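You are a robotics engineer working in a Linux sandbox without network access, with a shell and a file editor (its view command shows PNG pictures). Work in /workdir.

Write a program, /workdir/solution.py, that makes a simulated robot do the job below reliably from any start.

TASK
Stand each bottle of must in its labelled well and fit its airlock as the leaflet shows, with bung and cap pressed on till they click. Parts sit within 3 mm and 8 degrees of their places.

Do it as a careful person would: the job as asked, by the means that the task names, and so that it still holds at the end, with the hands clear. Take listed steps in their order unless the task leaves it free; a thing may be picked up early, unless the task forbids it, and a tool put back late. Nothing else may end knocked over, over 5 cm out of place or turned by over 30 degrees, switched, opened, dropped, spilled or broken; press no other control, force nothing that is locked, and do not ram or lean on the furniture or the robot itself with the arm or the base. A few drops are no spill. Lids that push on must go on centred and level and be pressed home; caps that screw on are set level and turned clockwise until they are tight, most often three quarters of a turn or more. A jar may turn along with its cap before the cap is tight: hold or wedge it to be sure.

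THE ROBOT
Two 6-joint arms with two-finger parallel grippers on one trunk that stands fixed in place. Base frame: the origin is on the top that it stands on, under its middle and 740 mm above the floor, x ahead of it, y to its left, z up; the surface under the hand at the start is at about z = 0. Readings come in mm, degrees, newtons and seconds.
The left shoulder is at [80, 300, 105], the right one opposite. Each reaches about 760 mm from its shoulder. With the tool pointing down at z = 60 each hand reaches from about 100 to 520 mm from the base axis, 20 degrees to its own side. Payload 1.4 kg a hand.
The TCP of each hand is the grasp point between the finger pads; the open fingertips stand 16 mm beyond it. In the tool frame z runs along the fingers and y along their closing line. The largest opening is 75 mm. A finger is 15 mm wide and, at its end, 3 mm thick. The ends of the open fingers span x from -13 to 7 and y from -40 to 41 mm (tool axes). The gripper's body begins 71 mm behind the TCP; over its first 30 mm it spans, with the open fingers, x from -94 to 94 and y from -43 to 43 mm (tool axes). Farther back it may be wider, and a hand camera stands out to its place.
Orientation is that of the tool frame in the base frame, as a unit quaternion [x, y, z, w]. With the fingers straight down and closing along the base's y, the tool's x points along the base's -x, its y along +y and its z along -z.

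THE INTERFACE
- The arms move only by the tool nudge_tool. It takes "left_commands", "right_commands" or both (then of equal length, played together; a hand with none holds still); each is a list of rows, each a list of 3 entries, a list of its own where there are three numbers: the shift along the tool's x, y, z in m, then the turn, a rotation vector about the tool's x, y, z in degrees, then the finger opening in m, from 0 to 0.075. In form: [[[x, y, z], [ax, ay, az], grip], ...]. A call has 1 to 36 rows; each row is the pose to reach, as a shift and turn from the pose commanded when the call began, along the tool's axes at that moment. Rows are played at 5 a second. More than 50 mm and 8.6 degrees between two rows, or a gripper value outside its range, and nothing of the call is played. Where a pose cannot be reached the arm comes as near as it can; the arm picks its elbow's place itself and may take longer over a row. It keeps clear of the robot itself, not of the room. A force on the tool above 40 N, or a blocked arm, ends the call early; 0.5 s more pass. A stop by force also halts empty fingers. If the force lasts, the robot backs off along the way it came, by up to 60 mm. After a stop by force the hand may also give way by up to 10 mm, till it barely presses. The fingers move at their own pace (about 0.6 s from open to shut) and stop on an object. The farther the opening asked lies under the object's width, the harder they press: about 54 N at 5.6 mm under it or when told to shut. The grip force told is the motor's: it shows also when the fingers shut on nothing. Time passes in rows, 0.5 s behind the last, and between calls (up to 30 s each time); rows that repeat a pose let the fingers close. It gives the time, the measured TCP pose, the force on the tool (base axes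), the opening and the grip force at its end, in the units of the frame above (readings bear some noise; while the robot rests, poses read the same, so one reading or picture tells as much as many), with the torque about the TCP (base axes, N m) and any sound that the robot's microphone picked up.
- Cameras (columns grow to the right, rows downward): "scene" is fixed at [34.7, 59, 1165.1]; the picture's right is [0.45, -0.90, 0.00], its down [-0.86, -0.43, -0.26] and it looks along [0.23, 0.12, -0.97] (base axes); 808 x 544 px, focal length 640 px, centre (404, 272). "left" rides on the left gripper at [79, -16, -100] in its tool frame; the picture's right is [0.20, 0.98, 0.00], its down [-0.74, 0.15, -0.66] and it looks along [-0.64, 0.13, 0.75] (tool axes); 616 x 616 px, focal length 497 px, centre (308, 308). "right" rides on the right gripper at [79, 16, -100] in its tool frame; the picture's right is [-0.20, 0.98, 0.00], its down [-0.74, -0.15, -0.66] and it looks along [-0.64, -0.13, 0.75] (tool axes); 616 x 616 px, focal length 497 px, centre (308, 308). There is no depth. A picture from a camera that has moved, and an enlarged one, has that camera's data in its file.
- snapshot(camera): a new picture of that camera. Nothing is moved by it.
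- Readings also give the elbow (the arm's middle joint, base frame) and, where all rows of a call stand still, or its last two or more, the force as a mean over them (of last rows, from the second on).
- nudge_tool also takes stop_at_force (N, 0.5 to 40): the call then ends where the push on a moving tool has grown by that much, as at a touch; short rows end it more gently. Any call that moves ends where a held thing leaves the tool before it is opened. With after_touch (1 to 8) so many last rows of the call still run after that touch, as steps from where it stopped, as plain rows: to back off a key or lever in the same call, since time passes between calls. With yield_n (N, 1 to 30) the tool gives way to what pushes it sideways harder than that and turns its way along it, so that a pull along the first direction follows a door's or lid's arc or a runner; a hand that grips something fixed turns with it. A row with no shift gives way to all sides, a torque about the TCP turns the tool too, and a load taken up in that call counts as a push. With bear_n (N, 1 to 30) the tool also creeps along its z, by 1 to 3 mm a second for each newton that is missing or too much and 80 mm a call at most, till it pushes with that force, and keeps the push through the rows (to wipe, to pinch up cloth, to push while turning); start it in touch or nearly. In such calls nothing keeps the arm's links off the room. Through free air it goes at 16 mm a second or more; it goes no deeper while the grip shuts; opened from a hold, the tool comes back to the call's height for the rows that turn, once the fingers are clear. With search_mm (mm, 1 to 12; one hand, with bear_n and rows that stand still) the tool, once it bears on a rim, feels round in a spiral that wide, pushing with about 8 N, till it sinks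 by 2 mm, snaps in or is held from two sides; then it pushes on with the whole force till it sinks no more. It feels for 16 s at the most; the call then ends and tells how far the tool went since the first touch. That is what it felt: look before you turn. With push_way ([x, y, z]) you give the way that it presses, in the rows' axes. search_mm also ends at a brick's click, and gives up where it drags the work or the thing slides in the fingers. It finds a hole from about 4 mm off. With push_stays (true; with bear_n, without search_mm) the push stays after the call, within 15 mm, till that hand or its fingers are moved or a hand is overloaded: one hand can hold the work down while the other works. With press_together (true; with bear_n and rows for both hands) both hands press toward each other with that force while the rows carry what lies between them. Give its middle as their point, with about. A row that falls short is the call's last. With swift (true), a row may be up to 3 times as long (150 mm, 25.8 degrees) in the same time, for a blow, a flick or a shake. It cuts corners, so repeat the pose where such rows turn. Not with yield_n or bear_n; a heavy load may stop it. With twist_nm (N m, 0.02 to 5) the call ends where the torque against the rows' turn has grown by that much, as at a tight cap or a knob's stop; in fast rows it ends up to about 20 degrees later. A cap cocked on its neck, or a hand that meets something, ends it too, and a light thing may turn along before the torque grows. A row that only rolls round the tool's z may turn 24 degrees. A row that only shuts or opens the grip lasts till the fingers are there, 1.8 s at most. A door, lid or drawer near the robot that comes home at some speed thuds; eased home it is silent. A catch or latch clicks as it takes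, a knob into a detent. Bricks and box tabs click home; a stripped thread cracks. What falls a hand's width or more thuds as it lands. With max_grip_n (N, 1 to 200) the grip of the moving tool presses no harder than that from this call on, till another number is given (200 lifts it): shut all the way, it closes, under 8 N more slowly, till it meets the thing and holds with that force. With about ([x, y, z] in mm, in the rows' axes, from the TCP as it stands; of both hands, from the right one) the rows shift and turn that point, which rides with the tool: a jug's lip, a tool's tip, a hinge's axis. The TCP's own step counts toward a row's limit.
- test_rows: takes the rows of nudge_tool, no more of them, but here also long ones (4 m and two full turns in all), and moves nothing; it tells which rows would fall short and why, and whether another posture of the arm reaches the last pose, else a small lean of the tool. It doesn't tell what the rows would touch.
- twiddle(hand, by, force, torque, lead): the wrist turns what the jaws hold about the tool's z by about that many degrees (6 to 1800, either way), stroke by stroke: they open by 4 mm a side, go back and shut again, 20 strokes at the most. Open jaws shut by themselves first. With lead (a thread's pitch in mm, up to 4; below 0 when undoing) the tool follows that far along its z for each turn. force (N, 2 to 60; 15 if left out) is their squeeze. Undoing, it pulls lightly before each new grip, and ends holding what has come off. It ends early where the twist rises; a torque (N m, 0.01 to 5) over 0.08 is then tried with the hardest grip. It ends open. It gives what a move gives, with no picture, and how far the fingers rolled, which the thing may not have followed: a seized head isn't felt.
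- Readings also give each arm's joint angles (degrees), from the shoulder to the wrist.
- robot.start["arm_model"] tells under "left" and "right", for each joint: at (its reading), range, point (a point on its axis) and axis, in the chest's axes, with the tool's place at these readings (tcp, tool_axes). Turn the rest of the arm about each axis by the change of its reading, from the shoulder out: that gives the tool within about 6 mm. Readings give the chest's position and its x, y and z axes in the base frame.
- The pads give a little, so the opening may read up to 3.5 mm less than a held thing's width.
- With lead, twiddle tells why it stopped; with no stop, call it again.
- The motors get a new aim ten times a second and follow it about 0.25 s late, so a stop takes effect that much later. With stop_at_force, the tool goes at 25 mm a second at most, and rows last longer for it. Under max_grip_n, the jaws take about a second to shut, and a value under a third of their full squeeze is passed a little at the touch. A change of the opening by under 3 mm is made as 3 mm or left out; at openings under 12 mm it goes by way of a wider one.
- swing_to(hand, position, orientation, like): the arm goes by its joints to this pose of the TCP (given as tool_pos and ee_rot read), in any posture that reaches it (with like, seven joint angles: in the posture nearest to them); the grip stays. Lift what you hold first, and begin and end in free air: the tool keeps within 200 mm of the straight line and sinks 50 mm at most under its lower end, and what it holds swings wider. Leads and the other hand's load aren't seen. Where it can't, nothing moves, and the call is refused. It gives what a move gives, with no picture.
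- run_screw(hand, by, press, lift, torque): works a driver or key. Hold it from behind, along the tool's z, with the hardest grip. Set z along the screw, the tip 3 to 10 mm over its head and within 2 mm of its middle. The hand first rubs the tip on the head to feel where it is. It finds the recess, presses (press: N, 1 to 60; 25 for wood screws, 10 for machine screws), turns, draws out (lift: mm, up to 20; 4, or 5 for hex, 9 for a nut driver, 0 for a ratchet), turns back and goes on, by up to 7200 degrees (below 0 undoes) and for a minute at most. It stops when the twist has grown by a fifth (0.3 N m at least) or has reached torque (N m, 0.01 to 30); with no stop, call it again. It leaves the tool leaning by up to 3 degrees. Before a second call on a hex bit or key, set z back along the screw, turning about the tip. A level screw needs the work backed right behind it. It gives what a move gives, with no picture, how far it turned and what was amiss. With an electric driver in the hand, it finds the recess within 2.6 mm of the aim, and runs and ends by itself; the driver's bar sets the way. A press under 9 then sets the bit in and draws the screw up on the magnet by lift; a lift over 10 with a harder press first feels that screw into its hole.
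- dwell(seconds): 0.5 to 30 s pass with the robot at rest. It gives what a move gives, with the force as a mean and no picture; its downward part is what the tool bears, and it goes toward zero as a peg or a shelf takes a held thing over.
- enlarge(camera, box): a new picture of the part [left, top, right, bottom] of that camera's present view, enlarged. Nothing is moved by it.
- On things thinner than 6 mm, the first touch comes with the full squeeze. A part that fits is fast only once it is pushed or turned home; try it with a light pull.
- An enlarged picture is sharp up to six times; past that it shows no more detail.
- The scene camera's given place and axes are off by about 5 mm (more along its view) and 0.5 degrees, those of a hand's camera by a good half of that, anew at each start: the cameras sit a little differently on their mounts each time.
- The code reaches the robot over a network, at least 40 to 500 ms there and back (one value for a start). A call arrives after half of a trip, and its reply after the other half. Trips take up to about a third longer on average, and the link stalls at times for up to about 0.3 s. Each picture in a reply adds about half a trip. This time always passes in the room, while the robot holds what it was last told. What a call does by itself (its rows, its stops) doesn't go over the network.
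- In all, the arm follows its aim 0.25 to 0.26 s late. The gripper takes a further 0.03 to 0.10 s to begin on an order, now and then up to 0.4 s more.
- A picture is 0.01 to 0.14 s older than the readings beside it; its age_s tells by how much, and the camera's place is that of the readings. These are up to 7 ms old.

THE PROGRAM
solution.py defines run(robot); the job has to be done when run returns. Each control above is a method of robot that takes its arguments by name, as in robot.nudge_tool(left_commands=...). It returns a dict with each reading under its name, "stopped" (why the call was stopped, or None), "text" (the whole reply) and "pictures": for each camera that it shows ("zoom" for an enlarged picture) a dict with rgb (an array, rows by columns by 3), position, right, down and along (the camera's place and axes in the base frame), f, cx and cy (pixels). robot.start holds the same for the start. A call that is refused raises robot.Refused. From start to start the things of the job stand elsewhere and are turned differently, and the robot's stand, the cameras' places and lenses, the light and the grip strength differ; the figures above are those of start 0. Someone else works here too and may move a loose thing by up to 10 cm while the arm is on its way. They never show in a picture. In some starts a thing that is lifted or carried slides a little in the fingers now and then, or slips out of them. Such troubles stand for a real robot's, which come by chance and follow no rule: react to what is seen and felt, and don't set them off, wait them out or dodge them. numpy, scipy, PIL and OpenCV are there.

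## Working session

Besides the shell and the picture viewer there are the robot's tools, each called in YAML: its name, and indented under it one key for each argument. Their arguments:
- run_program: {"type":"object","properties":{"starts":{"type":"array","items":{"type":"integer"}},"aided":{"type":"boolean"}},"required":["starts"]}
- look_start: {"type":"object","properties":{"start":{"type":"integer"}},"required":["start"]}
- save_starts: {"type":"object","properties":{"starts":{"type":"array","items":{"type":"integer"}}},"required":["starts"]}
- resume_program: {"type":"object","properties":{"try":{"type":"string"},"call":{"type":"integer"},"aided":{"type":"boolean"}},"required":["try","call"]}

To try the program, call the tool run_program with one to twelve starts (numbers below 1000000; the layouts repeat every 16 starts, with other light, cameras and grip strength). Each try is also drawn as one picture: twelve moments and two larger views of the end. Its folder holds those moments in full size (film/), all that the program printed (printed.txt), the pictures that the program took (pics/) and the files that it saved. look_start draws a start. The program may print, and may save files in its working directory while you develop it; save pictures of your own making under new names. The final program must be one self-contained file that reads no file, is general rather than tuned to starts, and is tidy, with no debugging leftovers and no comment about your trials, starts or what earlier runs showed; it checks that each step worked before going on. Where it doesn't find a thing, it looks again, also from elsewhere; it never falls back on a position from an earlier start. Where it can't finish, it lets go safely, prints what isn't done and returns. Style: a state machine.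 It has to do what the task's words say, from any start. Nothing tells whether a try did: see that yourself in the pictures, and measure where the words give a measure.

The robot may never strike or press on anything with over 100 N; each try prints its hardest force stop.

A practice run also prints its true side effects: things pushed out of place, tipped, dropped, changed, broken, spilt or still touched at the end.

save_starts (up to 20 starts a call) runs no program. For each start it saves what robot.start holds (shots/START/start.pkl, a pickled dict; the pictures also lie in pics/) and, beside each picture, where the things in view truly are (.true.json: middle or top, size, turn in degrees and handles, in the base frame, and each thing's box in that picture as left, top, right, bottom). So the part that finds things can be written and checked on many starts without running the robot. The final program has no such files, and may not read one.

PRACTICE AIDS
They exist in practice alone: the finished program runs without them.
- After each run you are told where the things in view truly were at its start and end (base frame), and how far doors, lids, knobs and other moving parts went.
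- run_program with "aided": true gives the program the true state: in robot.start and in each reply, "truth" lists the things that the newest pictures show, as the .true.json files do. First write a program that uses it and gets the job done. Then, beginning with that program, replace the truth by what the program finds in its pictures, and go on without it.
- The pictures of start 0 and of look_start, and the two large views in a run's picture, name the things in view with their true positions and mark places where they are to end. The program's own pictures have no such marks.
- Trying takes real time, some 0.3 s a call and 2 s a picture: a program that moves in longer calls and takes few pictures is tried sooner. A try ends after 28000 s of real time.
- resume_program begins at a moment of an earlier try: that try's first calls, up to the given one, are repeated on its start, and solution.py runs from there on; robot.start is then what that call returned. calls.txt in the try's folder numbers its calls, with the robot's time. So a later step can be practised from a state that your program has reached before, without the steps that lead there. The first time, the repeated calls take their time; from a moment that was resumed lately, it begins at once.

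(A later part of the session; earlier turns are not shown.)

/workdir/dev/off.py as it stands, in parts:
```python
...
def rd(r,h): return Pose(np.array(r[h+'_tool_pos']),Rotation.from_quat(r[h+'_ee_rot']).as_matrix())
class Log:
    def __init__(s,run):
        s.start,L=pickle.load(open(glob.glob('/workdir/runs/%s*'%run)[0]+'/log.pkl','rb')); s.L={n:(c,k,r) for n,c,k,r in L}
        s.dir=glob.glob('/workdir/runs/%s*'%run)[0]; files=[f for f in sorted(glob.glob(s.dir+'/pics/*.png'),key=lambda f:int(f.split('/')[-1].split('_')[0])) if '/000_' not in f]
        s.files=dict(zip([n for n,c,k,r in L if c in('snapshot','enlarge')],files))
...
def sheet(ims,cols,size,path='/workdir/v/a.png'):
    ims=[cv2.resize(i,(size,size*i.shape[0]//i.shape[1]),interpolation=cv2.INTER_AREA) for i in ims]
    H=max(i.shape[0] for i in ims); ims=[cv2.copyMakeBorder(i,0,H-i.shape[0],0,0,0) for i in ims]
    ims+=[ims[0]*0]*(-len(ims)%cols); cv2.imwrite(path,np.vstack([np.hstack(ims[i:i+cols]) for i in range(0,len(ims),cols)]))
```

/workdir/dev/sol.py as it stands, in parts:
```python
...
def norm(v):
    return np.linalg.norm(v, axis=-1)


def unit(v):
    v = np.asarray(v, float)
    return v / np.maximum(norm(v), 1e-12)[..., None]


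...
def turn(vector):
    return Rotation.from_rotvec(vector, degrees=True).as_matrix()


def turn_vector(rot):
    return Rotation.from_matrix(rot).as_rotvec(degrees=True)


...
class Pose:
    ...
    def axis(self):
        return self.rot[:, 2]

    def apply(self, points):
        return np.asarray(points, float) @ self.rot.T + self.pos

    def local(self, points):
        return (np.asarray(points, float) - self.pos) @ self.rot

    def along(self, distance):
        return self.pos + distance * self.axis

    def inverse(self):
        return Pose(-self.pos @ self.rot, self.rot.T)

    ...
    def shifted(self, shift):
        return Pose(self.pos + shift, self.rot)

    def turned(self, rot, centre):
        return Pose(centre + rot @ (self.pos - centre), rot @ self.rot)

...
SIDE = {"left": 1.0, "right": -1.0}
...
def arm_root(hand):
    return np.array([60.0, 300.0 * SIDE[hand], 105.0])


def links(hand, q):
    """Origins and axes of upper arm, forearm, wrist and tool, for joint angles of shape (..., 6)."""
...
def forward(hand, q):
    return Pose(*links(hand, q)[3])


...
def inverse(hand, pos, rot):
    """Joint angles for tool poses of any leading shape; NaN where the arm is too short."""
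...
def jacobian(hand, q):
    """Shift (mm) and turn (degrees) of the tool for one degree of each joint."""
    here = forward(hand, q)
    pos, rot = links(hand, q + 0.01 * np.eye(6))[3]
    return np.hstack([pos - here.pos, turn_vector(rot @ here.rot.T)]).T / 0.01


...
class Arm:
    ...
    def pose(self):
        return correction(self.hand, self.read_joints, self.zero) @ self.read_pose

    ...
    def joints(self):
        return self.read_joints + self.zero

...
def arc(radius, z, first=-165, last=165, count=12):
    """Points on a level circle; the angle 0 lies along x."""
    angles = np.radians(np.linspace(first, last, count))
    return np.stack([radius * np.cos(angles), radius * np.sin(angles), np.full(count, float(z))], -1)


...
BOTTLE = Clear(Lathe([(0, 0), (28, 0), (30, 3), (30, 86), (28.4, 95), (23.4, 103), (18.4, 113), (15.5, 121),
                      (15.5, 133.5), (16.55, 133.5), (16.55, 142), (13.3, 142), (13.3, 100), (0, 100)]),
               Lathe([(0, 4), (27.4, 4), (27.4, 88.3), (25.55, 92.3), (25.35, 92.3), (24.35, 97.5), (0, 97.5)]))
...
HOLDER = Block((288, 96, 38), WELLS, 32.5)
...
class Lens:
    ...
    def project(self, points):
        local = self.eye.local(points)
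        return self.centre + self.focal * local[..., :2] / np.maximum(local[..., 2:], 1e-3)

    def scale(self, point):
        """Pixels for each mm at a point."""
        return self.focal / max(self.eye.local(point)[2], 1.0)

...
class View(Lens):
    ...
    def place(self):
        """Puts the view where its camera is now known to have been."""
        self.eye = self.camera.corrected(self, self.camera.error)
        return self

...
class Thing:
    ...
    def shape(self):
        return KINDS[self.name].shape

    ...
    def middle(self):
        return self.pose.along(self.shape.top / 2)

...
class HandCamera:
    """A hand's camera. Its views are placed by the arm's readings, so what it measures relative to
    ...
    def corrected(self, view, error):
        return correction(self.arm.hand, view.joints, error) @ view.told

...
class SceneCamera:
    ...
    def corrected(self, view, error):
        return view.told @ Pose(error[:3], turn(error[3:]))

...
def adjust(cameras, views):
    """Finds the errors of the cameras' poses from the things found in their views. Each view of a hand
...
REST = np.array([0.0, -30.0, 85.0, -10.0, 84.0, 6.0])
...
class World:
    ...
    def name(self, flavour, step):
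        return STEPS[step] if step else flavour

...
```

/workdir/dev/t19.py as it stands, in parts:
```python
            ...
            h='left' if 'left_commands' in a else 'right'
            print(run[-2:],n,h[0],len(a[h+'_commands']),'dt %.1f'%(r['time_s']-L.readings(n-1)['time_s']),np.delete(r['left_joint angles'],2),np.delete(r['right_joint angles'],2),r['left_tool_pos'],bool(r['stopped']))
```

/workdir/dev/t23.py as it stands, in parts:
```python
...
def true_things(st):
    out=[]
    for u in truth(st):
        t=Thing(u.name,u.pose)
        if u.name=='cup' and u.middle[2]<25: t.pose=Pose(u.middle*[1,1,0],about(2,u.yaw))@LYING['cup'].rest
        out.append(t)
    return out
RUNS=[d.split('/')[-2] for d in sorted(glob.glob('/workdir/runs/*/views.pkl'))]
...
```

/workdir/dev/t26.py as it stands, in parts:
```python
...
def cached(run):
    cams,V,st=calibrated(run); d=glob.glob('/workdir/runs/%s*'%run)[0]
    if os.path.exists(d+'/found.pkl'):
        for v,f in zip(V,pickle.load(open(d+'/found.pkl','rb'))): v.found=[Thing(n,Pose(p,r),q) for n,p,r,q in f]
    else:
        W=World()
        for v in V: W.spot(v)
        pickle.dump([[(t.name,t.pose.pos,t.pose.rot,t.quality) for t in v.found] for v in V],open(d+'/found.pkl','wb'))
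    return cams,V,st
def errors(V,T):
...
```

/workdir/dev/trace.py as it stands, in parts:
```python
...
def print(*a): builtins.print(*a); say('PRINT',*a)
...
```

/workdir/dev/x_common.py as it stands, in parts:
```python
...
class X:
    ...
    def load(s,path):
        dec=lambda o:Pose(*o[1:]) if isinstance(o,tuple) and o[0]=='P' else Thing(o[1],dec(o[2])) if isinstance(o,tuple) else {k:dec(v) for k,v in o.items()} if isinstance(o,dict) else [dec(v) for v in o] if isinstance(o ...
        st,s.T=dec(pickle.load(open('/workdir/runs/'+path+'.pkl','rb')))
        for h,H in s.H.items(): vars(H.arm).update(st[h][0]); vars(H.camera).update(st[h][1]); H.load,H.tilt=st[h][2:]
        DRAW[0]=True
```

```bash
cd /workdir && cat > dev/t28.py <<'E'
from t26 import *
for run in RUNS:
    cams,V,st=cached(run); T=true_things(st); adjust(cams,V); E=errors(V,T); close=[v for v in V if v.close]
    likely=np.array([c.LIKELY_ERROR for c in cams]+[HandCamera.LIKELY_BEND]*len(close))
    def eyes(x):
        e=dict(zip(cams+close,x.reshape(likely.shape)*likely)); return [v.camera.corrected(v,e[v.camera]+e.get(v,0.)) for v in V]
    def res(x):
        r=[]; Y=eyes(x)
        for iv,src,t,u,_ in E:
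            a=t.pose.along(t.shape.pivot); b=Y[iv].local(u.pose.along(t.shape.pivot)); r.append((unit(a)-unit(b))*norm(b)/1)
        return np.concatenate(r+[x])
    x=least_squares(res,np.zeros(likely.size),loss='soft_l1',max_nfev=15).x; Y=eyes(x); X=x.reshape(likely.shape)*likely
    print(run,*X[:3].round(1),'bend sd',X[3:].std(0).round(2))
    for src in ('left','right'):
        print('  ',src,' '.join('%s%d:%+.1f%%'%(t.name[:3],iv,100*(norm(t.pose.along(t.shape.pivot))/norm(Y[iv].local(u.pose.along(t.shape.pivot)))-1)) for iv,s,t,u,_ in E if s==src))
    print('   lean',[(t.name[:3],iv,np.degrees((Y[iv]@t.pose).axis[:2]).round(1).tolist()) for iv,v in enumerate(V) if v.close for t in v.found if t.quality>.35 and t.shape in(BOTTLE,HOLDER)])
E
export OMP_NUM_THREADS=1 OPENBLAS_NUM_THREADS=1; python3 dev/t28.py
```

```text
029_start35 [-1.6  0.3  3.5  0.5 -0.3  0.2] [-0.3  0.9  0.3  1.7  1.7  1.7] [-0.1  0.5  0.1  0.3 -1.2 -2.4] bend sd [0.08 0.05 0.08 0.21 0.17 0.08]
   left bun2:+0.1% bun2:+0.5% cap3:+0.7% cap3:-0.1% cup3:-0.6% bel3:+0.8% plu5:-0.8% bel6:+1.4% plu7:-0.3% qui7:+0.2% cap7:+0.5% bel7:+0.7% cup7:-0.3% bun8:+0.8%
   right bun11:+1.8% cap12:+0.8% cup12:+0.1% cup12:+0.5% bel13:+0.6% bel13:+0.6% bel13:+0.6% cap13:+0.1% cup13:+0.6% cap13:+0.2% bel14:+0.4% bel14:+0.9% cap14:+0.2% cup14:+0.2% cap14:+0.2% gra15:+6.6%
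   lean [('plu', 5, [0.3, -0.7]), ('plu', 7, [-3.2, 0.7]), ('qui', 7, [-0.5, -0.2]), ('plu', 8, [-0.4, 0.3]), ('plu', 11, [-0.5, -0.4]), ('gra', 15, [-1.9, 1.9])]
030_start164 [-2.  -0.2 -9.6  0.2  0.1 -0.1] [-0.8 -0.2  0.3  0.2 -2.1 -0.5] [-0.8 -1.7  0.3 -0.7 -2.6  6.4] bend sd [0.11 0.07 0.11 0.31 0.33 0.18]
   left cup2:-0.0% bel3:+1.3% cup3:-0.3% bun4:-0.4% bel4:+1.6% cup4:-1.2% cup4:-1.3% qui5:+0.2% bun6:+0.1% bun6:-1.1%
   right gra7:-0.5% bun7:+1.3% bun7:+1.1% plu8:+3.8% bun8:+1.0% bun8:+1.0% bel8:-0.4% cup9:-0.0% cup9:+0.4% cap10:-0.9% cap10:-0.8% cup11:+0.1% bun11:+0.8% cup11:-0.2%
   lean [('qui', 5, [0.6, -0.7]), ('gra', 7, [0.1, 0.3]), ('plu', 8, [0.6, -0.1]), ('gra', 8, [0.1, -0.4])]
031_start131 [-2.   3.  -2.7 -0.2  0.   0.2] [-0.8  0.4  0.3  2.   0.8  0.8] [-0.2  0.5 -0.2  0.6 -1.4 -2.8] bend sd [0.14 0.07 0.07 0.18 0.25 0.05]
   left bun2:+0.2% plu3:-0.1% bun3:+0.8% bun3:+0.4% bel4:+1.0% bel4:+1.3% cap4:+0.7% cap4:+0.7% cup4:-0.1% bel4:+1.5% qui5:+0.5% bel5:+1.1% cap5:+0.5% bel5:+0.8% cup5:-0.4% bun6:+0.1% bun6:-0.3%
   right plu7:-2.1% bun7:+1.3% cap8:+0.4% cup8:-0.3% plu9:+0.5% qui9:+0.3% cap9:-1.1% bun9:+0.5% bel9:-0.5% cup9:-0.8% bel10:-0.1% cap10:+0.4% cap10:-0.7% cup10:-1.0% bun11:+0.1%
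   lean [('plu', 3, [-0.5, 0.3]), ('qui', 5, [-0.1, 0.0]), ('plu', 7, [-5.1, -4.0]), ('plu', 9, [0.8, 1.0]), ('qui', 9, [0.5, 0.7])]
032_start110 [-2.   0.6  0.  -0.1 -0.4 -0.1] [-0.9  0.4  0.7  1.2 -0.4  2.5] [ 0.1  1.8  0.9  1.8 -0.8 -2.7] bend sd [0.38 0.06 0.11 0.31 0.72 0.1 ]
   left bun4:+1.2% bun5:+0.1% bun7:+0.6% qui10:+0.1% cap10:+0.6%
   right bel11:+3.2% bel12:+0.9% cup12:+0.4% bun13:+1.4% cap13:-1.0% gra14:+2.9% bun14:+2.4% bun14:+1.5% cup15:-0.4% bel15:+2.4% bel15:+0.7% cup16:-0.8% bel16:+0.8%
   lean [('plu', 8, [-0.7, 0.7]), ('qui', 10, [-0.1, -0.3]), ('gra', 14, [-0.9, 1.0])]
032_start117 [ 0.3 -1.3  3.1 -0.2  0.1  0.2] [ 1.4 -0.2 -0.1 -1.9  2.2 -0.8] [ 1.3 -2.6 -1.1 -2.3 -0.5 -1.5] bend sd [0.4  0.13 0.22 0.61 1.05 0.15]
   left bun2:+2.0% bun2:+1.8% bun3:+2.7% bun3:+2.5% bun3:+2.8% bel4:+0.5% bel4:+1.0% cup4:+0.1% bun4:+2.0% cup4:-0.1% cup4:+0.1% gra5:+3.4% cup6:-0.2% cup6:-0.8%
   right gra7:-3.3% bun7:-2.3% bel8:+0.0% bel8:+0.7% cap9:+1.2% bun10:-0.9% bun10:-0.6% bun10:-0.1% qui11:-4.9% bun11:-1.3% bun11:-2.6% bun11:-1.4% bel12:-1.1% bel12:-2.3% cap12:+0.6%
   lean [('hol', 4, [0.6, -0.2]), ('gra', 5, [2.1, -0.5]), ('gra', 7, [-1.1, -8.1]), ('hol', 11, [2.9, 0.7]), ('qui', 11, [2.3, -0.2])]
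032_start129 [ 0.2  0.5 -8.1  0.2  0.2  0. ] [-1.1 -0.1  0.6  0.6 -1.4  1.9] [ 2.1 -1.  -0.6 -1.4  2.3  4.2] bend sd [0.15 0.06 0.12 0.35 0.48 0.12]
   left bel2:+0.5% bun2:+0.7% cap2:+0.7% plu3:+0.5% bun3:+0.4% cup4:+0.2% cup4:+0.1% bel4:+0.6% plu5:+0.4% bel5:+1.0% bun5:+0.8% cap6:+0.7% cup6:+0.5% cup6:+0.0% bel6:+0.8%
   right bel7:+1.1% cup7:+1.2% plu8:-0.0% gra8:-0.8% bel8:+0.6% bun8:+0.4% bun8:-0.5% bel9:+0.1% cap9:+0.4% bel9:-1.1% bun9:+0.3% cup9:+0.7% cap10:+0.8% cap10:+1.5% bel11:+2.1%
   lean [('qui', 2, [0.1, -1.0]), ('plu', 3, [0.6, -0.4]), ('plu', 5, [0.3, -0.1]), ('plu', 8, [0.5, 0.8]), ('gra', 8, [0.4, 0.5])]
```

```bash
cd /workdir && cat > dev/t29.py <<'E'
from t26 import *
cams,V,st=cached(sys.argv[1]); T=true_things(st); print([(t.name,t.middle[:2].round()) for t in T])
for c in cams: c.error[:]=0
for v in V: v.place()
print([ (v.eye.pos.round(),round(v.focal)) for v in V[:1]])
for iv,v in enumerate(V):
    print(iv,v.src,'' if v.joints is None else v.joints.round(),' '.join('%s%.1f%s'%(t.name[:3],t.quality,(v.eye@t.pose).along(t.shape.top/2).round().astype(int)) for t in v.found if t.quality>.35))
E
export OMP_NUM_THREADS=1 OPENBLAS_NUM_THREADS=1; python3 dev/t29.py 032_start117 | sed 's/array//g; s/  */ /g'; grep calib runs/032_start117/dev.txt
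```

```text
[('holder', ([256., -52.])), ('plum', ([207., 289.])), ('cup', ([ 236., -277.])), ('bell', ([ 276., -183.])), ('grape', ([443., 400.])), ('bell', ([ 544., -444.])), ('quince', ([197., 110.])), ('cup', ([ 150., -275.])), ('bell', ([ 318., -234.])), ('bung', ([403., 198.])), ('cap', ([ 286., -535.])), ('bung', ([317., 132.])), ('cap', ([ 305., -453.])), ('bung', ([400., 125.])), ('cap', ([ 351., -357.])), ('rack', ([ 440., -320.])), ('leaflet', ([ 610., -105.])), ('cup', ([ 208., -399.]))]
[(([-225., 461., 856.]), 1455)]
0 scene lea0.4[618 -95 133] rac0.7[ 445 -314 5] hol0.9[258 -51 20] gra0.8[441 403 72] bel1.0[ 279 -183 17] bel0.9[ 322 -234 17] bel1.0[ 552 -446 17] cap0.9[ 292 -538 13] cap0.9[ 357 -358 13] cap0.9[ 311 -455 13] cup0.8[ 153 -275 33] cup0.8[ 239 -277 33] cup0.7[ 213 -400 33]
1 scene lea0.5[ 745 -350 133] rac0.8[ 445 -314 5] hol0.8[258 -51 20] gra0.6[447 402 72] bel1.0[ 279 -183 17] bel0.9[ 322 -234 17] cap0.9[ 357 -358 13] cap0.9[ 311 -455 13] cap0.9[ 292 -538 13] cup0.8[ 239 -277 33] cup0.8[ 153 -275 33] cup0.7[ 213 -400 33] bel0.4[ 552 -446 17]
2 left [-21. -3. 95. 81. 48. 23.] bun0.9[400 185 16] bun0.8[398 112 20]
3 left [ 34. -41. 113. 75. 83. 66.] bun0.9[391 207 -13] bun0.9[388 133 -13] bun0.6[305 139 -7]
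4 left [ 52. -19. 102. 74. 72. 27.] rac0.4[ 429 -267 -23] hol0.8[246 -38 7] bel0.8[ 268 -170 1] bel0.9[ 312 -222 -4] cup0.7[ 230 -265 19] bun0.7[389 142 -7] cup0.7[ 144 -265 25] cup0.6[ 204 -389 19]
5 left [-39. -21. 95. 81. 65. 86.] gra0.5[446 383 62]
6 left [ 64. -19. 95. 79. 71. -91.] cup0.8[ 204 -383 11] cup0.8[ 145 -258 19] cup0.4[ 230 -260 12]
7 right [ 66. 4. 83. 62. 95. -39.] gra0.5[457 350 17] bun0.7[410 149 -22]
8 right [ -0. -28. 106. 78. 92. -51.] rac0.7[ 412 -323 -31] bel1.0[ 297 -233 -3] bel1.0[ 513 -451 -33]
9 right [-55. -46. 114. 81. 80. 21.] cap0.9[ 292 -486 -30]
10 right [ 43. -34. 110. 75. 71. -60.] bun0.9[307 92 -39] bun0.9[394 155 -53] bun0.8[390 83 -48]
11 right [ 71. -6. 96. 80. 119. -68.] hol0.6[268 -97 12] qui0.4[217 73 53] bun0.9[417 77 -14] bun0.9[334 86 -10] bun0.8[423 150 -20]
12 right [ 28. -15. 108. 82. 124. -75.] rac0.8[ 427 -348 -15] bel0.9[ 309 -258 8] bel0.8[ 269 -206 11] cap0.8[ 339 -382 3]
[4]   calib 0.875 [  82.64  -16.44 -102.28]
[6]   calib 0.875 [  82.64  -16.44 -102.28]
[8]   calib 0.875 [ 79.25  17.44 -97.95]
[10]   calib 0.875 [ 79.25  17.44 -97.95]
[49] STATE calibrate t=213
```

```bash
cd /workdir && cat > dev/t28.py <<'E'
from t26 import *
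for run in RUNS:
    cams,V,st=cached(run); T=true_things(st); adjust(cams,V); E=[e for e in errors(V,T) if e[2].shape is not BOTTLE and e[2].quality>.55]; close=[v for v in V if v.close]
    likely=np.array([c.LIKELY_ERROR for c in cams]+[HandCamera.LIKELY_BEND]*len(close))
    def eyes(x):
        e=dict(zip(cams+close,x.reshape(likely.shape)*likely)); return [v.camera.corrected(v,e[v.camera]+e.get(v,0.)) for v in V]
    def res(x):
        r=[]; Y=eyes(x)
        for iv,src,t,u,_ in E:
            a=t.pose.along(t.shape.pivot); b=Y[iv].local(u.pose.along(t.shape.pivot)); r.append((unit(a)-unit(b))*norm(b)/1); r.append([(norm(a)/norm(b)-1.004)/(.006 if src!='scene' else 9)])
        return np.concatenate(r+[x])
    s=least_squares(res,np.zeros(likely.size),max_nfev=30); x=s.x; Y=eyes(x); X=x.reshape(likely.shape)*likely
    print(run,*X[:3].round(1),'bend sd',X[3:].std(0).round(2),'chi2/n',round(2*s.cost/len(E)/3,2))
    if '117' in run or '110' in run:
      for iv,s,t,u,_ in E:
        if s!='scene': print('   ',iv,t.name,(Y[iv].apply(t.pose.along(t.shape.pivot))-u.pose.along(t.shape.pivot)).round(1),end='')
      print(); print(X[3:].round(1))
E
export OMP_NUM_THREADS=1 OPENBLAS_NUM_THREADS=1; python3 dev/t28.py
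```

```text
029_start35 [-2.2  1.   2.6  0.6 -0.2  0.2] [-0.3  0.7  0.6  1.5  1.6  1.7] [ 0.1  0.   0.3  0.2 -1.1 -2.2] bend sd [0.09 0.06 0.07 0.24 0.15 0.08] chi2/n 0.31
030_start164 [-1.3 -0.3 -8.6  0.2  0.1 -0.1] [-1.2  0.6 -0.3  0.5 -2.4 -1.2] [-1.  -2.   0.8 -1.1 -2.7  6.3] bend sd [0.13 0.09 0.05 0.39 0.3  0.07] chi2/n 0.54
031_start131 [-2.6  2.7 -2.7 -0.2  0.   0.2] [-0.9  0.1  0.7  1.8  0.7  0.8] [-0.1 -0.3  1.  -0.3 -1.4 -2.7] bend sd [0.14 0.08 0.08 0.23 0.23 0.09] chi2/n 0.31
032_start110 [-2.2  0.7  0.2 -0.1 -0.4 -0.2] [-0.5  0.3  0.6  1.3  0.1  2.3] [-0.   2.3  0.2  2.4 -0.4 -3.5] bend sd [0.36 0.13 0.14 0.25 0.57 0.15] chi2/n 1.23
    4 bung [ 2.3 -0.2 -2.1]    5 bung [ 0.1 -0.2 -0.1]    7 bung [ 1.6 -0.2 -1. ]    10 cap [-0.  -0.9 -1.2]    12 bell [ 1.1 -0.4 -1.6]    13 bung [-1.3  3.6 -4. ]    13 cap [-1.9 -1.7  3.6]    14 bung [ 0.4  2.5 -4.3]    14 bung [ 0.3  1.6 -2. ]    15 cup [-1.8  0.   0.8]    16 cup [-1.4  0.3  2.5]    16 bell [ 0.5  0.3 -3.1]
[[ 0.  -0.  -0.  -0.  -0.  -0. ]
 [-0.   0.   0.  -0.   0.  -0. ]
 [ 0.1 -0.1 -0.   0.1 -0.2 -0. ]
 [-0.1  0.1  0.  -0.1  0.1  0.1]
 [ 0.   0.  -0.   0.  -0.   0. ]
 [ 0.   0.   0.  -0.  -0.1 -0. ]
 [-0.  -0.  -0.  -0.  -0.   0. ]
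 [ 0.  -0.   0.   0.   0.  -0. ]
 [-0.1  0.1  0.1  0.1  0.1 -0. ]
 [ 0.  -0.  -0.  -0.  -0.  -0. ]
 [ 0.1 -0.2 -0.2 -0.5 -0.2 -0. ]
 [-0.6  0.3  0.4  0.3  1.   0.2]
 [-0.7 -0.3 -0.2  0.3  1.3  0. ]
 [ 1.   0.1  0.2  0.5 -1.2 -0.5]
 [ 0.2  0.2 -0.1 -0.5 -0.9  0.2]]
032_start117 [ 0.5 -1.6  4.3 -0.2  0.2  0.3] [ 2.3  0.5 -1.9 -0.9  2.6  0.3] [ 1.7 -1.1 -1.9 -2.2  0.3 -1.4] bend sd [0.53 0.31 0.29 0.54 1.3  0.17] chi2/n 2.18
    2 bung [ 1.8 -1.3 -2.6]    2 bung [ 1.5 -1.4 -3.1]    3 bung [ 3.6  0.4 -3.3]    3 bung [ 2.5 -0.1 -3.2]    3 bung [ 2.8  0.1 -2. ]    4 bell [ 0.7 -0.5 -1.6]    4 bell [ 2.3 -3.  -3.9]    4 cup [ 0.2 -0.6 -0.1]    4 bung [ 4.3  0.4 -2.5]    4 cup [ 0.2 -0.7  1.2]    4 cup [-0.2 -2.  -0.2]    6 cup [-0.2  0.3 -0.2]    6 cup [0.7 2.5 2.1]    7 bung [-0.4 -1.6  1.4]    8 bell [ 1.9 -0.9  0.7]    8 bell [ 3.1  0.5 -4. ]    9 cap [ 4.6 -1.7 -4.1]    10 bung [ 0.9 -1.1  0.3]    10 bung [-0.9  1.3 -0.8]    10 bung [ 2.   2.4 -1.6]    11 bung [ 1.4  0.9 -1.1]    11 bung [ 0.8 -2.8  2.5]    11 bung [-0.8  1.5 -1.1]    12 bell [ 0.4 -0.9 -0.2]    12 bell [-0.9 -2.1  3.8]    12 cap [ 2.8 -0.  -4. ]
[[-0.4 -0.1 -0.   0.5  0.6 -0. ]
 [ 0.2 -0.3 -0.3  0.3 -0.4  0.1]
 [ 0.2  0.2  0.1 -0.4 -0.   0. ]
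 [ 0.  -0.  -0.  -0.   0.   0. ]
 [ 0.1  0.2  0.1 -0.4 -0.1 -0.1]
 [ 0.5  0.3  0.1 -0.3 -0.8 -0. ]
 [-0.1 -0.5 -0.2  0.8  0.8 -0.3]
 [-1.4 -0.4 -0.6 -0.6  3.5 -0.2]
 [ 0.3 -0.2 -0.3 -0.6 -0.7  0.1]
 [ 0.6  0.4  0.2 -0.3 -1.2 -0.1]
 [ 0.3  0.4  0.6  1.  -1.5  0.5]]
032_start129 [ 0.3  0.4 -8.1  0.2  0.2  0. ] [-0.9 -0.2  0.7  0.7 -1.3  2. ] [ 1.8 -1.3 -0.4 -1.3  2.1  4. ] bend sd [0.22 0.1  0.16 0.33 0.42 0.16] chi2/n 0.58
```

```bash
cd /workdir && cat > dev/t28.py <<'E'
from t26 import *
def model(v,e,name):
    h=v.camera.arm.hand; q=v.joints; z=e[:6]*HandCamera.LIKELY_ERROR
    if 'g' in name:
        J=jacobian(h,q); fr=links(h,q); tq=J[2]*57.3/400
        z=z+tq*np.array([0,1,1,1,1,0])*np.array([0,e[18],e[19],e[20],e[21],0])*1.5
    if 's' in name: z=z+e[22:28]*(q-REST)*0.02
    T=forward(h,q); F=forward(h,q+z)
    if 't' in name: F=F@Pose(e[6:9]*4,turn(e[9:12]*2))
    if 'p' in name: F=F@Pose(e[6:9]*4)
    if 'r' in name: F=F.turned(turn(e[15:18]*.5),arm_root(h)).shifted(e[12:15]*6)
    return F@T.inverse()@v.told
N=28
for run in RUNS:
    cams,V,st=cached(run); T=true_things(st); adjust(cams,V); E=[e for e in errors(V,T) if e[2].shape is not BOTTLE and e[2].quality>.55]
    for h in SIDE:
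      EE=[e for e in E if e[1]==h]; ids=sorted({e[0] for e in EE}); out=[]
      A=np.array([t.pose.along(t.shape.pivot) for _,_,t,u,_ in EE]); B=np.array([u.pose.along(t.shape.pivot) for _,_,t,u,_ in EE]); I=[ids.index(e[0]) for e in EE]
      for name in ('j','jp','jt','jr','jg','js'):
        def res(x):
            Y=[model(V[i],x,name) for i in ids]; b=np.array([Y[i].local(p) for i,p in zip(I,B)])
            return np.concatenate([((unit(A)-unit(b))*norm(b)[:,None]/1.5).ravel(),(norm(A)/norm(b)-1.004)/.007,x])
        s=least_squares(res,np.zeros(N),max_nfev=12); out.append('%s %.0f'%(name,2*s.cost))
        if name=='jr': extra=(s.x[12:15]*6).round(),(s.x[15:18]*.5).round(1)
      print(run,h,len(EE),len(ids),*out,*extra,flush=True)
E
export OMP_NUM_THREADS=1 OPENBLAS_NUM_THREADS=1; python3 dev/t28.py
```

```text
029_start35 left 9 5 j 54 jp 43 jt 41 jr 28 jg 48 js 30 [9. 0. 2.] [ 0.5 -0.3 -0. ]
029_start35 right 15 4 j 46 jp 35 jt 29 jr 17 jg 41 js 17 [ 2. -0.  2.] [-0.1 -0.6 -0. ]
030_start164 left 6 3 j 18 jp 18 jt 17 jr 14 jg 18 js 16 [3. 3. 1.] [ 0.2 -0.1  0.2]
030_start164 right 12 5 j 193 jp 85 jt 81 jr 33 jg 113 js 90 [-9. -8. -1.] [-0.2  0.1 -0.1]
031_start131 left 14 5 j 108 jp 50 jt 43 jr 25 jg 43 js 45 [11. -0. -1.] [ 0.3 -0.2  0. ]
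031_start131 right 11 4 j 36 jp 21 jt 20 jr 17 jg 29 js 18 [ 2. -3. -2.] [-0.2  0.   0.1]
032_start110 left 4 4 j 12 jp 5 jt 4 jr 7 jg 6 js 5 [6. 1. 0.] [ 0.3 -0.3  0.1]
032_start110 right 8 5 j 431 jp 413 jt 339 jr 48 jg 406 js 57 [17.  0.  2.] [ 0.1 -0.2  0. ]
032_start117 left 13 4 j 78 jp 46 jt 44 jr 25 jg 57 js 39 [-10.  -1.   2.] [ 0.5 -0.5 -0.2]
032_start117 right 13 6 j 1322 jp 677 jt 442 jr 91 jg 904 js 300 [-31.   2.  -2.] [-0.5  0.1 -0.2]
032_start129 left 11 4 j 94 jp 73 jt 52 jr 26 jg 50 js 28 [ 7.  6. -1.] [ 0.5 -0.4 -0. ]
032_start129 right 12 5 j 218 jp 81 jt 76 jr 25 jg 91 js 61 [-14.   2.  -1.] [-0.1 -0.5 -0.1]
```

```bash
cd /workdir && cat > dev/t30.py <<'E'
from t26 import *
def model(v,e,name,q0):
    h=v.camera.arm.hand; q=v.joints; z=e[:6]*[1.5,1.5,1.5,2.5,2.5,3]
    T=forward(h,q); F=forward(h,q+z)
    if 'r' in name: F=F.shifted(e[6:9]*15)
    if 'c' in name: F=F.shifted(forward(h,q0).pos-forward(h,q0+z).pos+e[6:9]*3)
    return F@T.inverse()@v.told,z
for run in RUNS:
    cams,V,st=cached(run); T=true_things(st); adjust(cams,V); E=[e for e in errors(V,T) if e[2].shape is not BOTTLE and e[2].quality>.55]
    S=pickle.load(open(glob.glob('/workdir/runs/%s*'%run)[0]+'/log.pkl','rb'))[0]
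    for h in SIDE:
      q0=np.delete(S[h+'_joint angles'],2)
      EE=[e for e in E if e[1]==h]; ids=sorted({e[0] for e in EE}); out=[]
      A=np.array([t.pose.along(t.shape.pivot) for _,_,t,u,_ in EE]); B=np.array([u.pose.along(t.shape.pivot) for _,_,t,u,_ in EE]); I=[ids.index(e[0]) for e in EE]
      for name in ('r','c'):
        def res(x):
            Y=[model(V[i],x,name,q0)[0] for i in ids]; b=np.array([Y[i].local(p) for i,p in zip(I,B)])
            return np.concatenate([((unit(A)-unit(b))*norm(b)[:,None]/1.5).ravel(),(norm(A)/norm(b)-1.004)/.007,x])
        s=least_squares(res,np.zeros(9),max_nfev=20); z=model(V[ids[0]],s.x,name,q0)[1]; out.append('%s %.0f'%(name,2*s.cost))
        if name=='r': out+=[z.round(1),(s.x[6:9]*15).round(),'at start',(forward(h,q0+z).pos+s.x[6:9]*15-forward(h,q0).pos).round()]
        else: out+=[(s.x[6:9]*3).round()]
      print(run[4:],h[0],len(EE),*out,flush=True)
E
export OMP_NUM_THREADS=1 OPENBLAS_NUM_THREADS=1; python3 dev/t30.py
```

```text
start35 l 9 r 28 [0.3 1.2 0.7 2.1 1.1 2.6] [10.  1.  8.] at start [-1.  0.  1.] c 27 [-1.  0.  1.]
start35 r 15 r 19 [-0.1  0.3  0.6  0.1 -1.3 -2.3] [ 3. -1.  4.] at start [0. 1. 0.] c 19 [0. 1. 0.]
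start164 l 6 r 12 [-1.3  0.4  0.1  0.3 -2.8 -1.3] [3. 3. 1.] at start [ 2.  3. -1.] c 13 [ 2.  2. -0.]
start164 r 12 r 28 [-0.2  0.  -0.4 -1.9 -2.7  7. ] [-9. -9.  0.] at start [1. 2. 1.] c 28 [1. 2. 1.]
start131 l 14 r 23 [-0.2  0.4 -0.2  3.4  0.7  1.5] [12.  0.  1.] at start [-2.  2.  2.] c 23 [-1.  2.  2.]
start131 r 11 r 19 [ 0.4  0.3  0.   0.5 -1.4 -2.4] [ 2. -3. -1.] at start [-0.  1. -2.] c 19 [-0.  1. -2.]
start110 l 4 r 6 [-0.1  0.3  0.1  2.5 -0.7  3.1] [8. 4. 0.] at start [-2.  0.  1.] c 6 [-1.  0.  0.]
start110 r 8 r 39 [ 0.1  0.9  1.   3.7 -0.6 -4.2] [17.  1.  3.] at start [ 9. 15. -3.] c 68 [ 9. 12. -3.]
start117 l 13 r 25 [ 1.6  1.6 -0.4 -3.   2.5 -0.2] [-9. -1. 10.] at start [ 6. -3.  0.] c 27 [ 4. -2.  1.]
start117 r 13 r 70 [-1.   1.9 -2.  -6.2 -0.8 -2.6] [-32.   0.   2.] at start [ 2. -5. -5.] c 71 [ 2. -5. -4.]
start129 l 11 r 34 [ 0.4  0.4  0.9  0.1 -1.3  3.3] [8. 8. 3.] at start [ 4. -0. -2.] c 35 [ 3. -0. -2.]
start129 r 12 r 25 [-0.3  0.  -0.4 -2.9  0.5  2.5] [-12.   2.   0.] at start [ 1.  1. -0.] c 25 [ 1.  1. -0.]
```

```bash
cd /workdir && cat > dev/t31.py <<'E'
from t26 import *
ims=[]
for run,err in (('032_start117',[0.5,-1.6,4.3,-0.2,0.2,0.3]),('032_start129',[0.3,0.4,-8.1,0.2,0.2,0.]),('032_start110',[-2.2,0.7,0.2,-0.1,-0.4,-0.2])):
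    cams,V,st=cached(run); cams[0].error[:]=err; v=V[0].place(); im=np.clip(v.rgb[...,::-1]*1.3,0,255).astype(np.uint8)
    for h in SIDE:
        r=arm_root(h)*[1,1,0]
        for p in v.project(np.vstack([r+arc(40,0,count=24),r+arc(30,60,count=24),[r]])): cv2.circle(im,tuple(p.astype(int).tolist()),1,(0,255,0),-1)
    im=cv2.copyMakeBorder(im,200,200,200,200,0)
    for h in SIDE:
        c=v.project(arm_root(h)*[1,1,.2]).astype(int)+200; w=int(110*v.scale(arm_root(h))); ims.append(im[c[1]-w:c[1]+w,c[0]-w:c[0]+w])
sheet([i for i in ims if i.size],6,300)
E
python3 - <<'E'
s=open('/workdir/dev/t30.py').read()
s=s.replace("    T=forward(h,q); F=forward(h,q+z)\n","""    z0=z
    if 's' in name: z=z+e[9:15]*(q-q0)*0.015
    if 'g' in name: z=z+(jacobian(h,q)[2]-jacobian(h,q0)[2])*57.3/400*e[15:21]*1.
    T=forward(h,q); F=forward(h,q+z)
    if 'm' in name: F=F@Pose(v.told.pos*0).turned(turn(e[21:24]*.4),np.zeros(3))
    z=z0
""").replace("('r','c')","('c','cs','cg','cm')").replace("np.zeros(9)","np.zeros(24)").replace("else: out+=[(s.x[6:9]*3).round()]","elif name=='cs': out+=[(s.x[9:15]*1.5).round(1)]")
open('/workdir/dev/t30b.py','w').write(s)
E
export OMP_NUM_THREADS=1 OPENBLAS_NUM_THREADS=1; python3 dev/t31.py; python3 dev/t30b.py
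```

```text
start35 l 9 c 27 cs 19 [-0.9 -0.  -0.5 -0.9 -0.8  0. ] cg 20 cm 19
start35 r 15 c 19 cs 10 [ 0.1  0.6 -0.6 -0.7 -1.6 -0.4] cg 13 cm 11
start164 l 6 c 13 cs 11 [-0.2 -0.2  0.8 -0.5 -0.7  0.2] cg 12 cm 12
start164 r 12 c 28 cs 23 [-1.1 -0.6  0.3 -0.  -0.8  0.4] cg 26 cm 28
start131 l 14 c 23 cs 20 [-0.9  0.1  0.4 -1.1 -0.8  0.1] cg 19 cm 21
start131 r 11 c 19 cs 12 [-0.2 -0.1 -0.5 -0.1 -1.8 -0. ] cg 12 cm 14
start110 l 4 c 6 cs 5 [-0.4  0.4  0.2 -0.1  0.3 -0.1] cg 5 cm 5
start110 r 8 c 68 cs 44 [-1.1 -1.4  0.9  0.1 -1.4  0.6] cg 51 cm 52
start117 l 13 c 27 cs 14 [ 0.6  1.1 -1.7 -0.3 -1.4  0.3] cg 23 cm 25
start117 r 13 c 71 cs 56 [-0.3  0.1 -1.8 -0.3 -0.1 -2.1] cg 64 cm 62
start129 l 11 c 35 cs 23 [-1.   0.8 -0.1 -2.  -0.7  0.5] cg 23 cm 28
start129 r 12 c 25 cs 21 [-0.2  0.2  0.4 -1.2 -0.6  0.3] cg 21 cm 24
```

View /workdir/v/a.png

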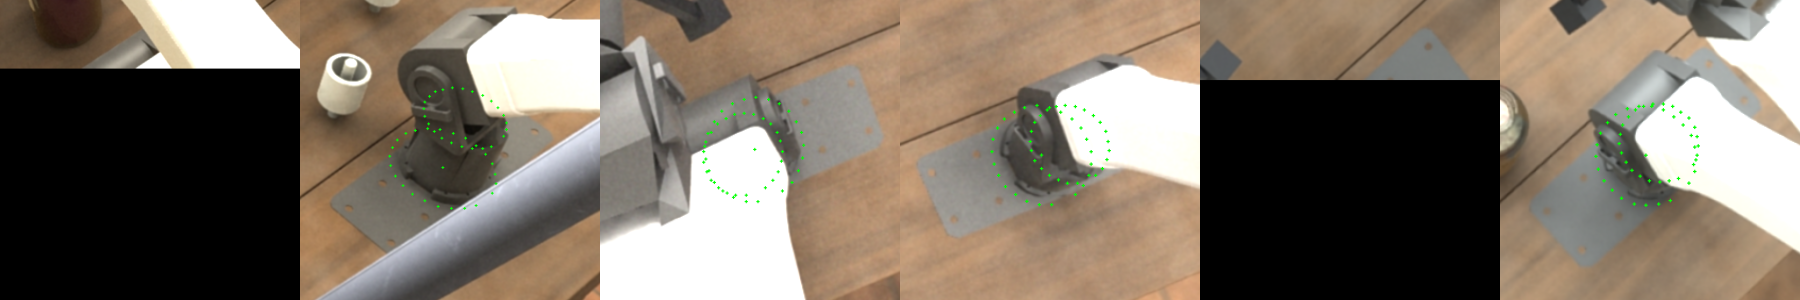

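```bash
cd /workdir && cat > dev/t32.py <<'E'
from off import *
for run in ('032_start117','032_start110','032_start129'):
    L=Log(run)
    for h in SIDE:
        D=[]
        for r in [L.start]+[r for n,(c,k,r) in L.L.items() if 'left_tool_pos' in r]:
            q=np.delete(r[h+'_joint angles'],2); F=forward(h,q); T=rd(r,h)
            D.append(np.r_[T.pos-F.pos,turn_vector(T.rot@F.rot.T),np.array(r[h+'_elbow'])-links(h,q)[1][0]])
        D=np.array(D); print(run,h,D.mean(0).round(1),D.std(0).round(1),L.start[h+'_tool_pos'],L.start[h+'_ee_rot'],L.start[h+'_joint angles'])
E
python3 dev/t32.py
```

```text
032_start117 left [ 0.  -0.   0.1 -0.  -0.   0.   0.  -0.1 -0.1] [0.2 0.2 0.3 0.  0.1 0.1 0.2 0.3 0.3] [397.4, 294.6, 124.5] [-0.001, 1.0, -0.005, -0.002] [0.5, 24.8, 0.0, 74.5, 80.9, 89.4, 0.7]
032_start117 right [ 0.1  0.1  0.1 -0.  -0.  -0.  -0.1 -0.1  0.2] [0.2 0.2 0.2 0.  0.1 0.1 0.3 0.4 0.3] [398.7, -294.1, 127.5] [0.002, 1.0, 0.007, -0.011] [0.5, 26.3, 0.0, 71.8, 83.2, 89.2, 0.7]
032_start110 left [ 0.1  0.  -0.1 -0.   0.  -0.  -0.  -0.   0.2] [0.2 0.2 0.3 0.  0.1 0.1 0.3 0.3 0.3] [397.7, 294.7, 106.4] [-0.003, 1.0, -0.005, -0.001] [0.5, 24.6, 0.0, 78.8, 76.7, 89.4, 0.8]
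032_start110 right [-0.   0.1  0.  -0.   0.   0.   0.2  0.1  0.2] [0.1 0.1 0.2 0.1 0.1 0.1 0.4 0.3 0.2] [157.9, -538.0, 125.4] [0.004, 1.0, 0.003, -0.008] [-58.9, 1.8, 0.0, 102.9, 76.0, 90.6, -58.4]
032_start129 left [-0.   0.   0.1 -0.  -0.   0.  -0.  -0.1  0.1] [0.2 0.2 0.2 0.1 0.1 0.  0.3 0.2 0.2] [397.3, 295.2, 123.2] [-0.003, 1.0, -0.004, 0.003] [0.4, 24.3, 0.0, 75.4, 80.0, 89.5, 0.8]
032_start129 right [ 0.1  0.  -0.1 -0.   0.   0.   0.1  0.   0. ] [0.3 0.2 0.1 0.1 0.  0.1 0.3 0.3 0.3] [397.0, -294.0, 125.9] [0.003, 1.0, 0.007, -0.004] [0.5, 25.0, 0.0, 73.8, 81.6, 89.2, 0.8]
```

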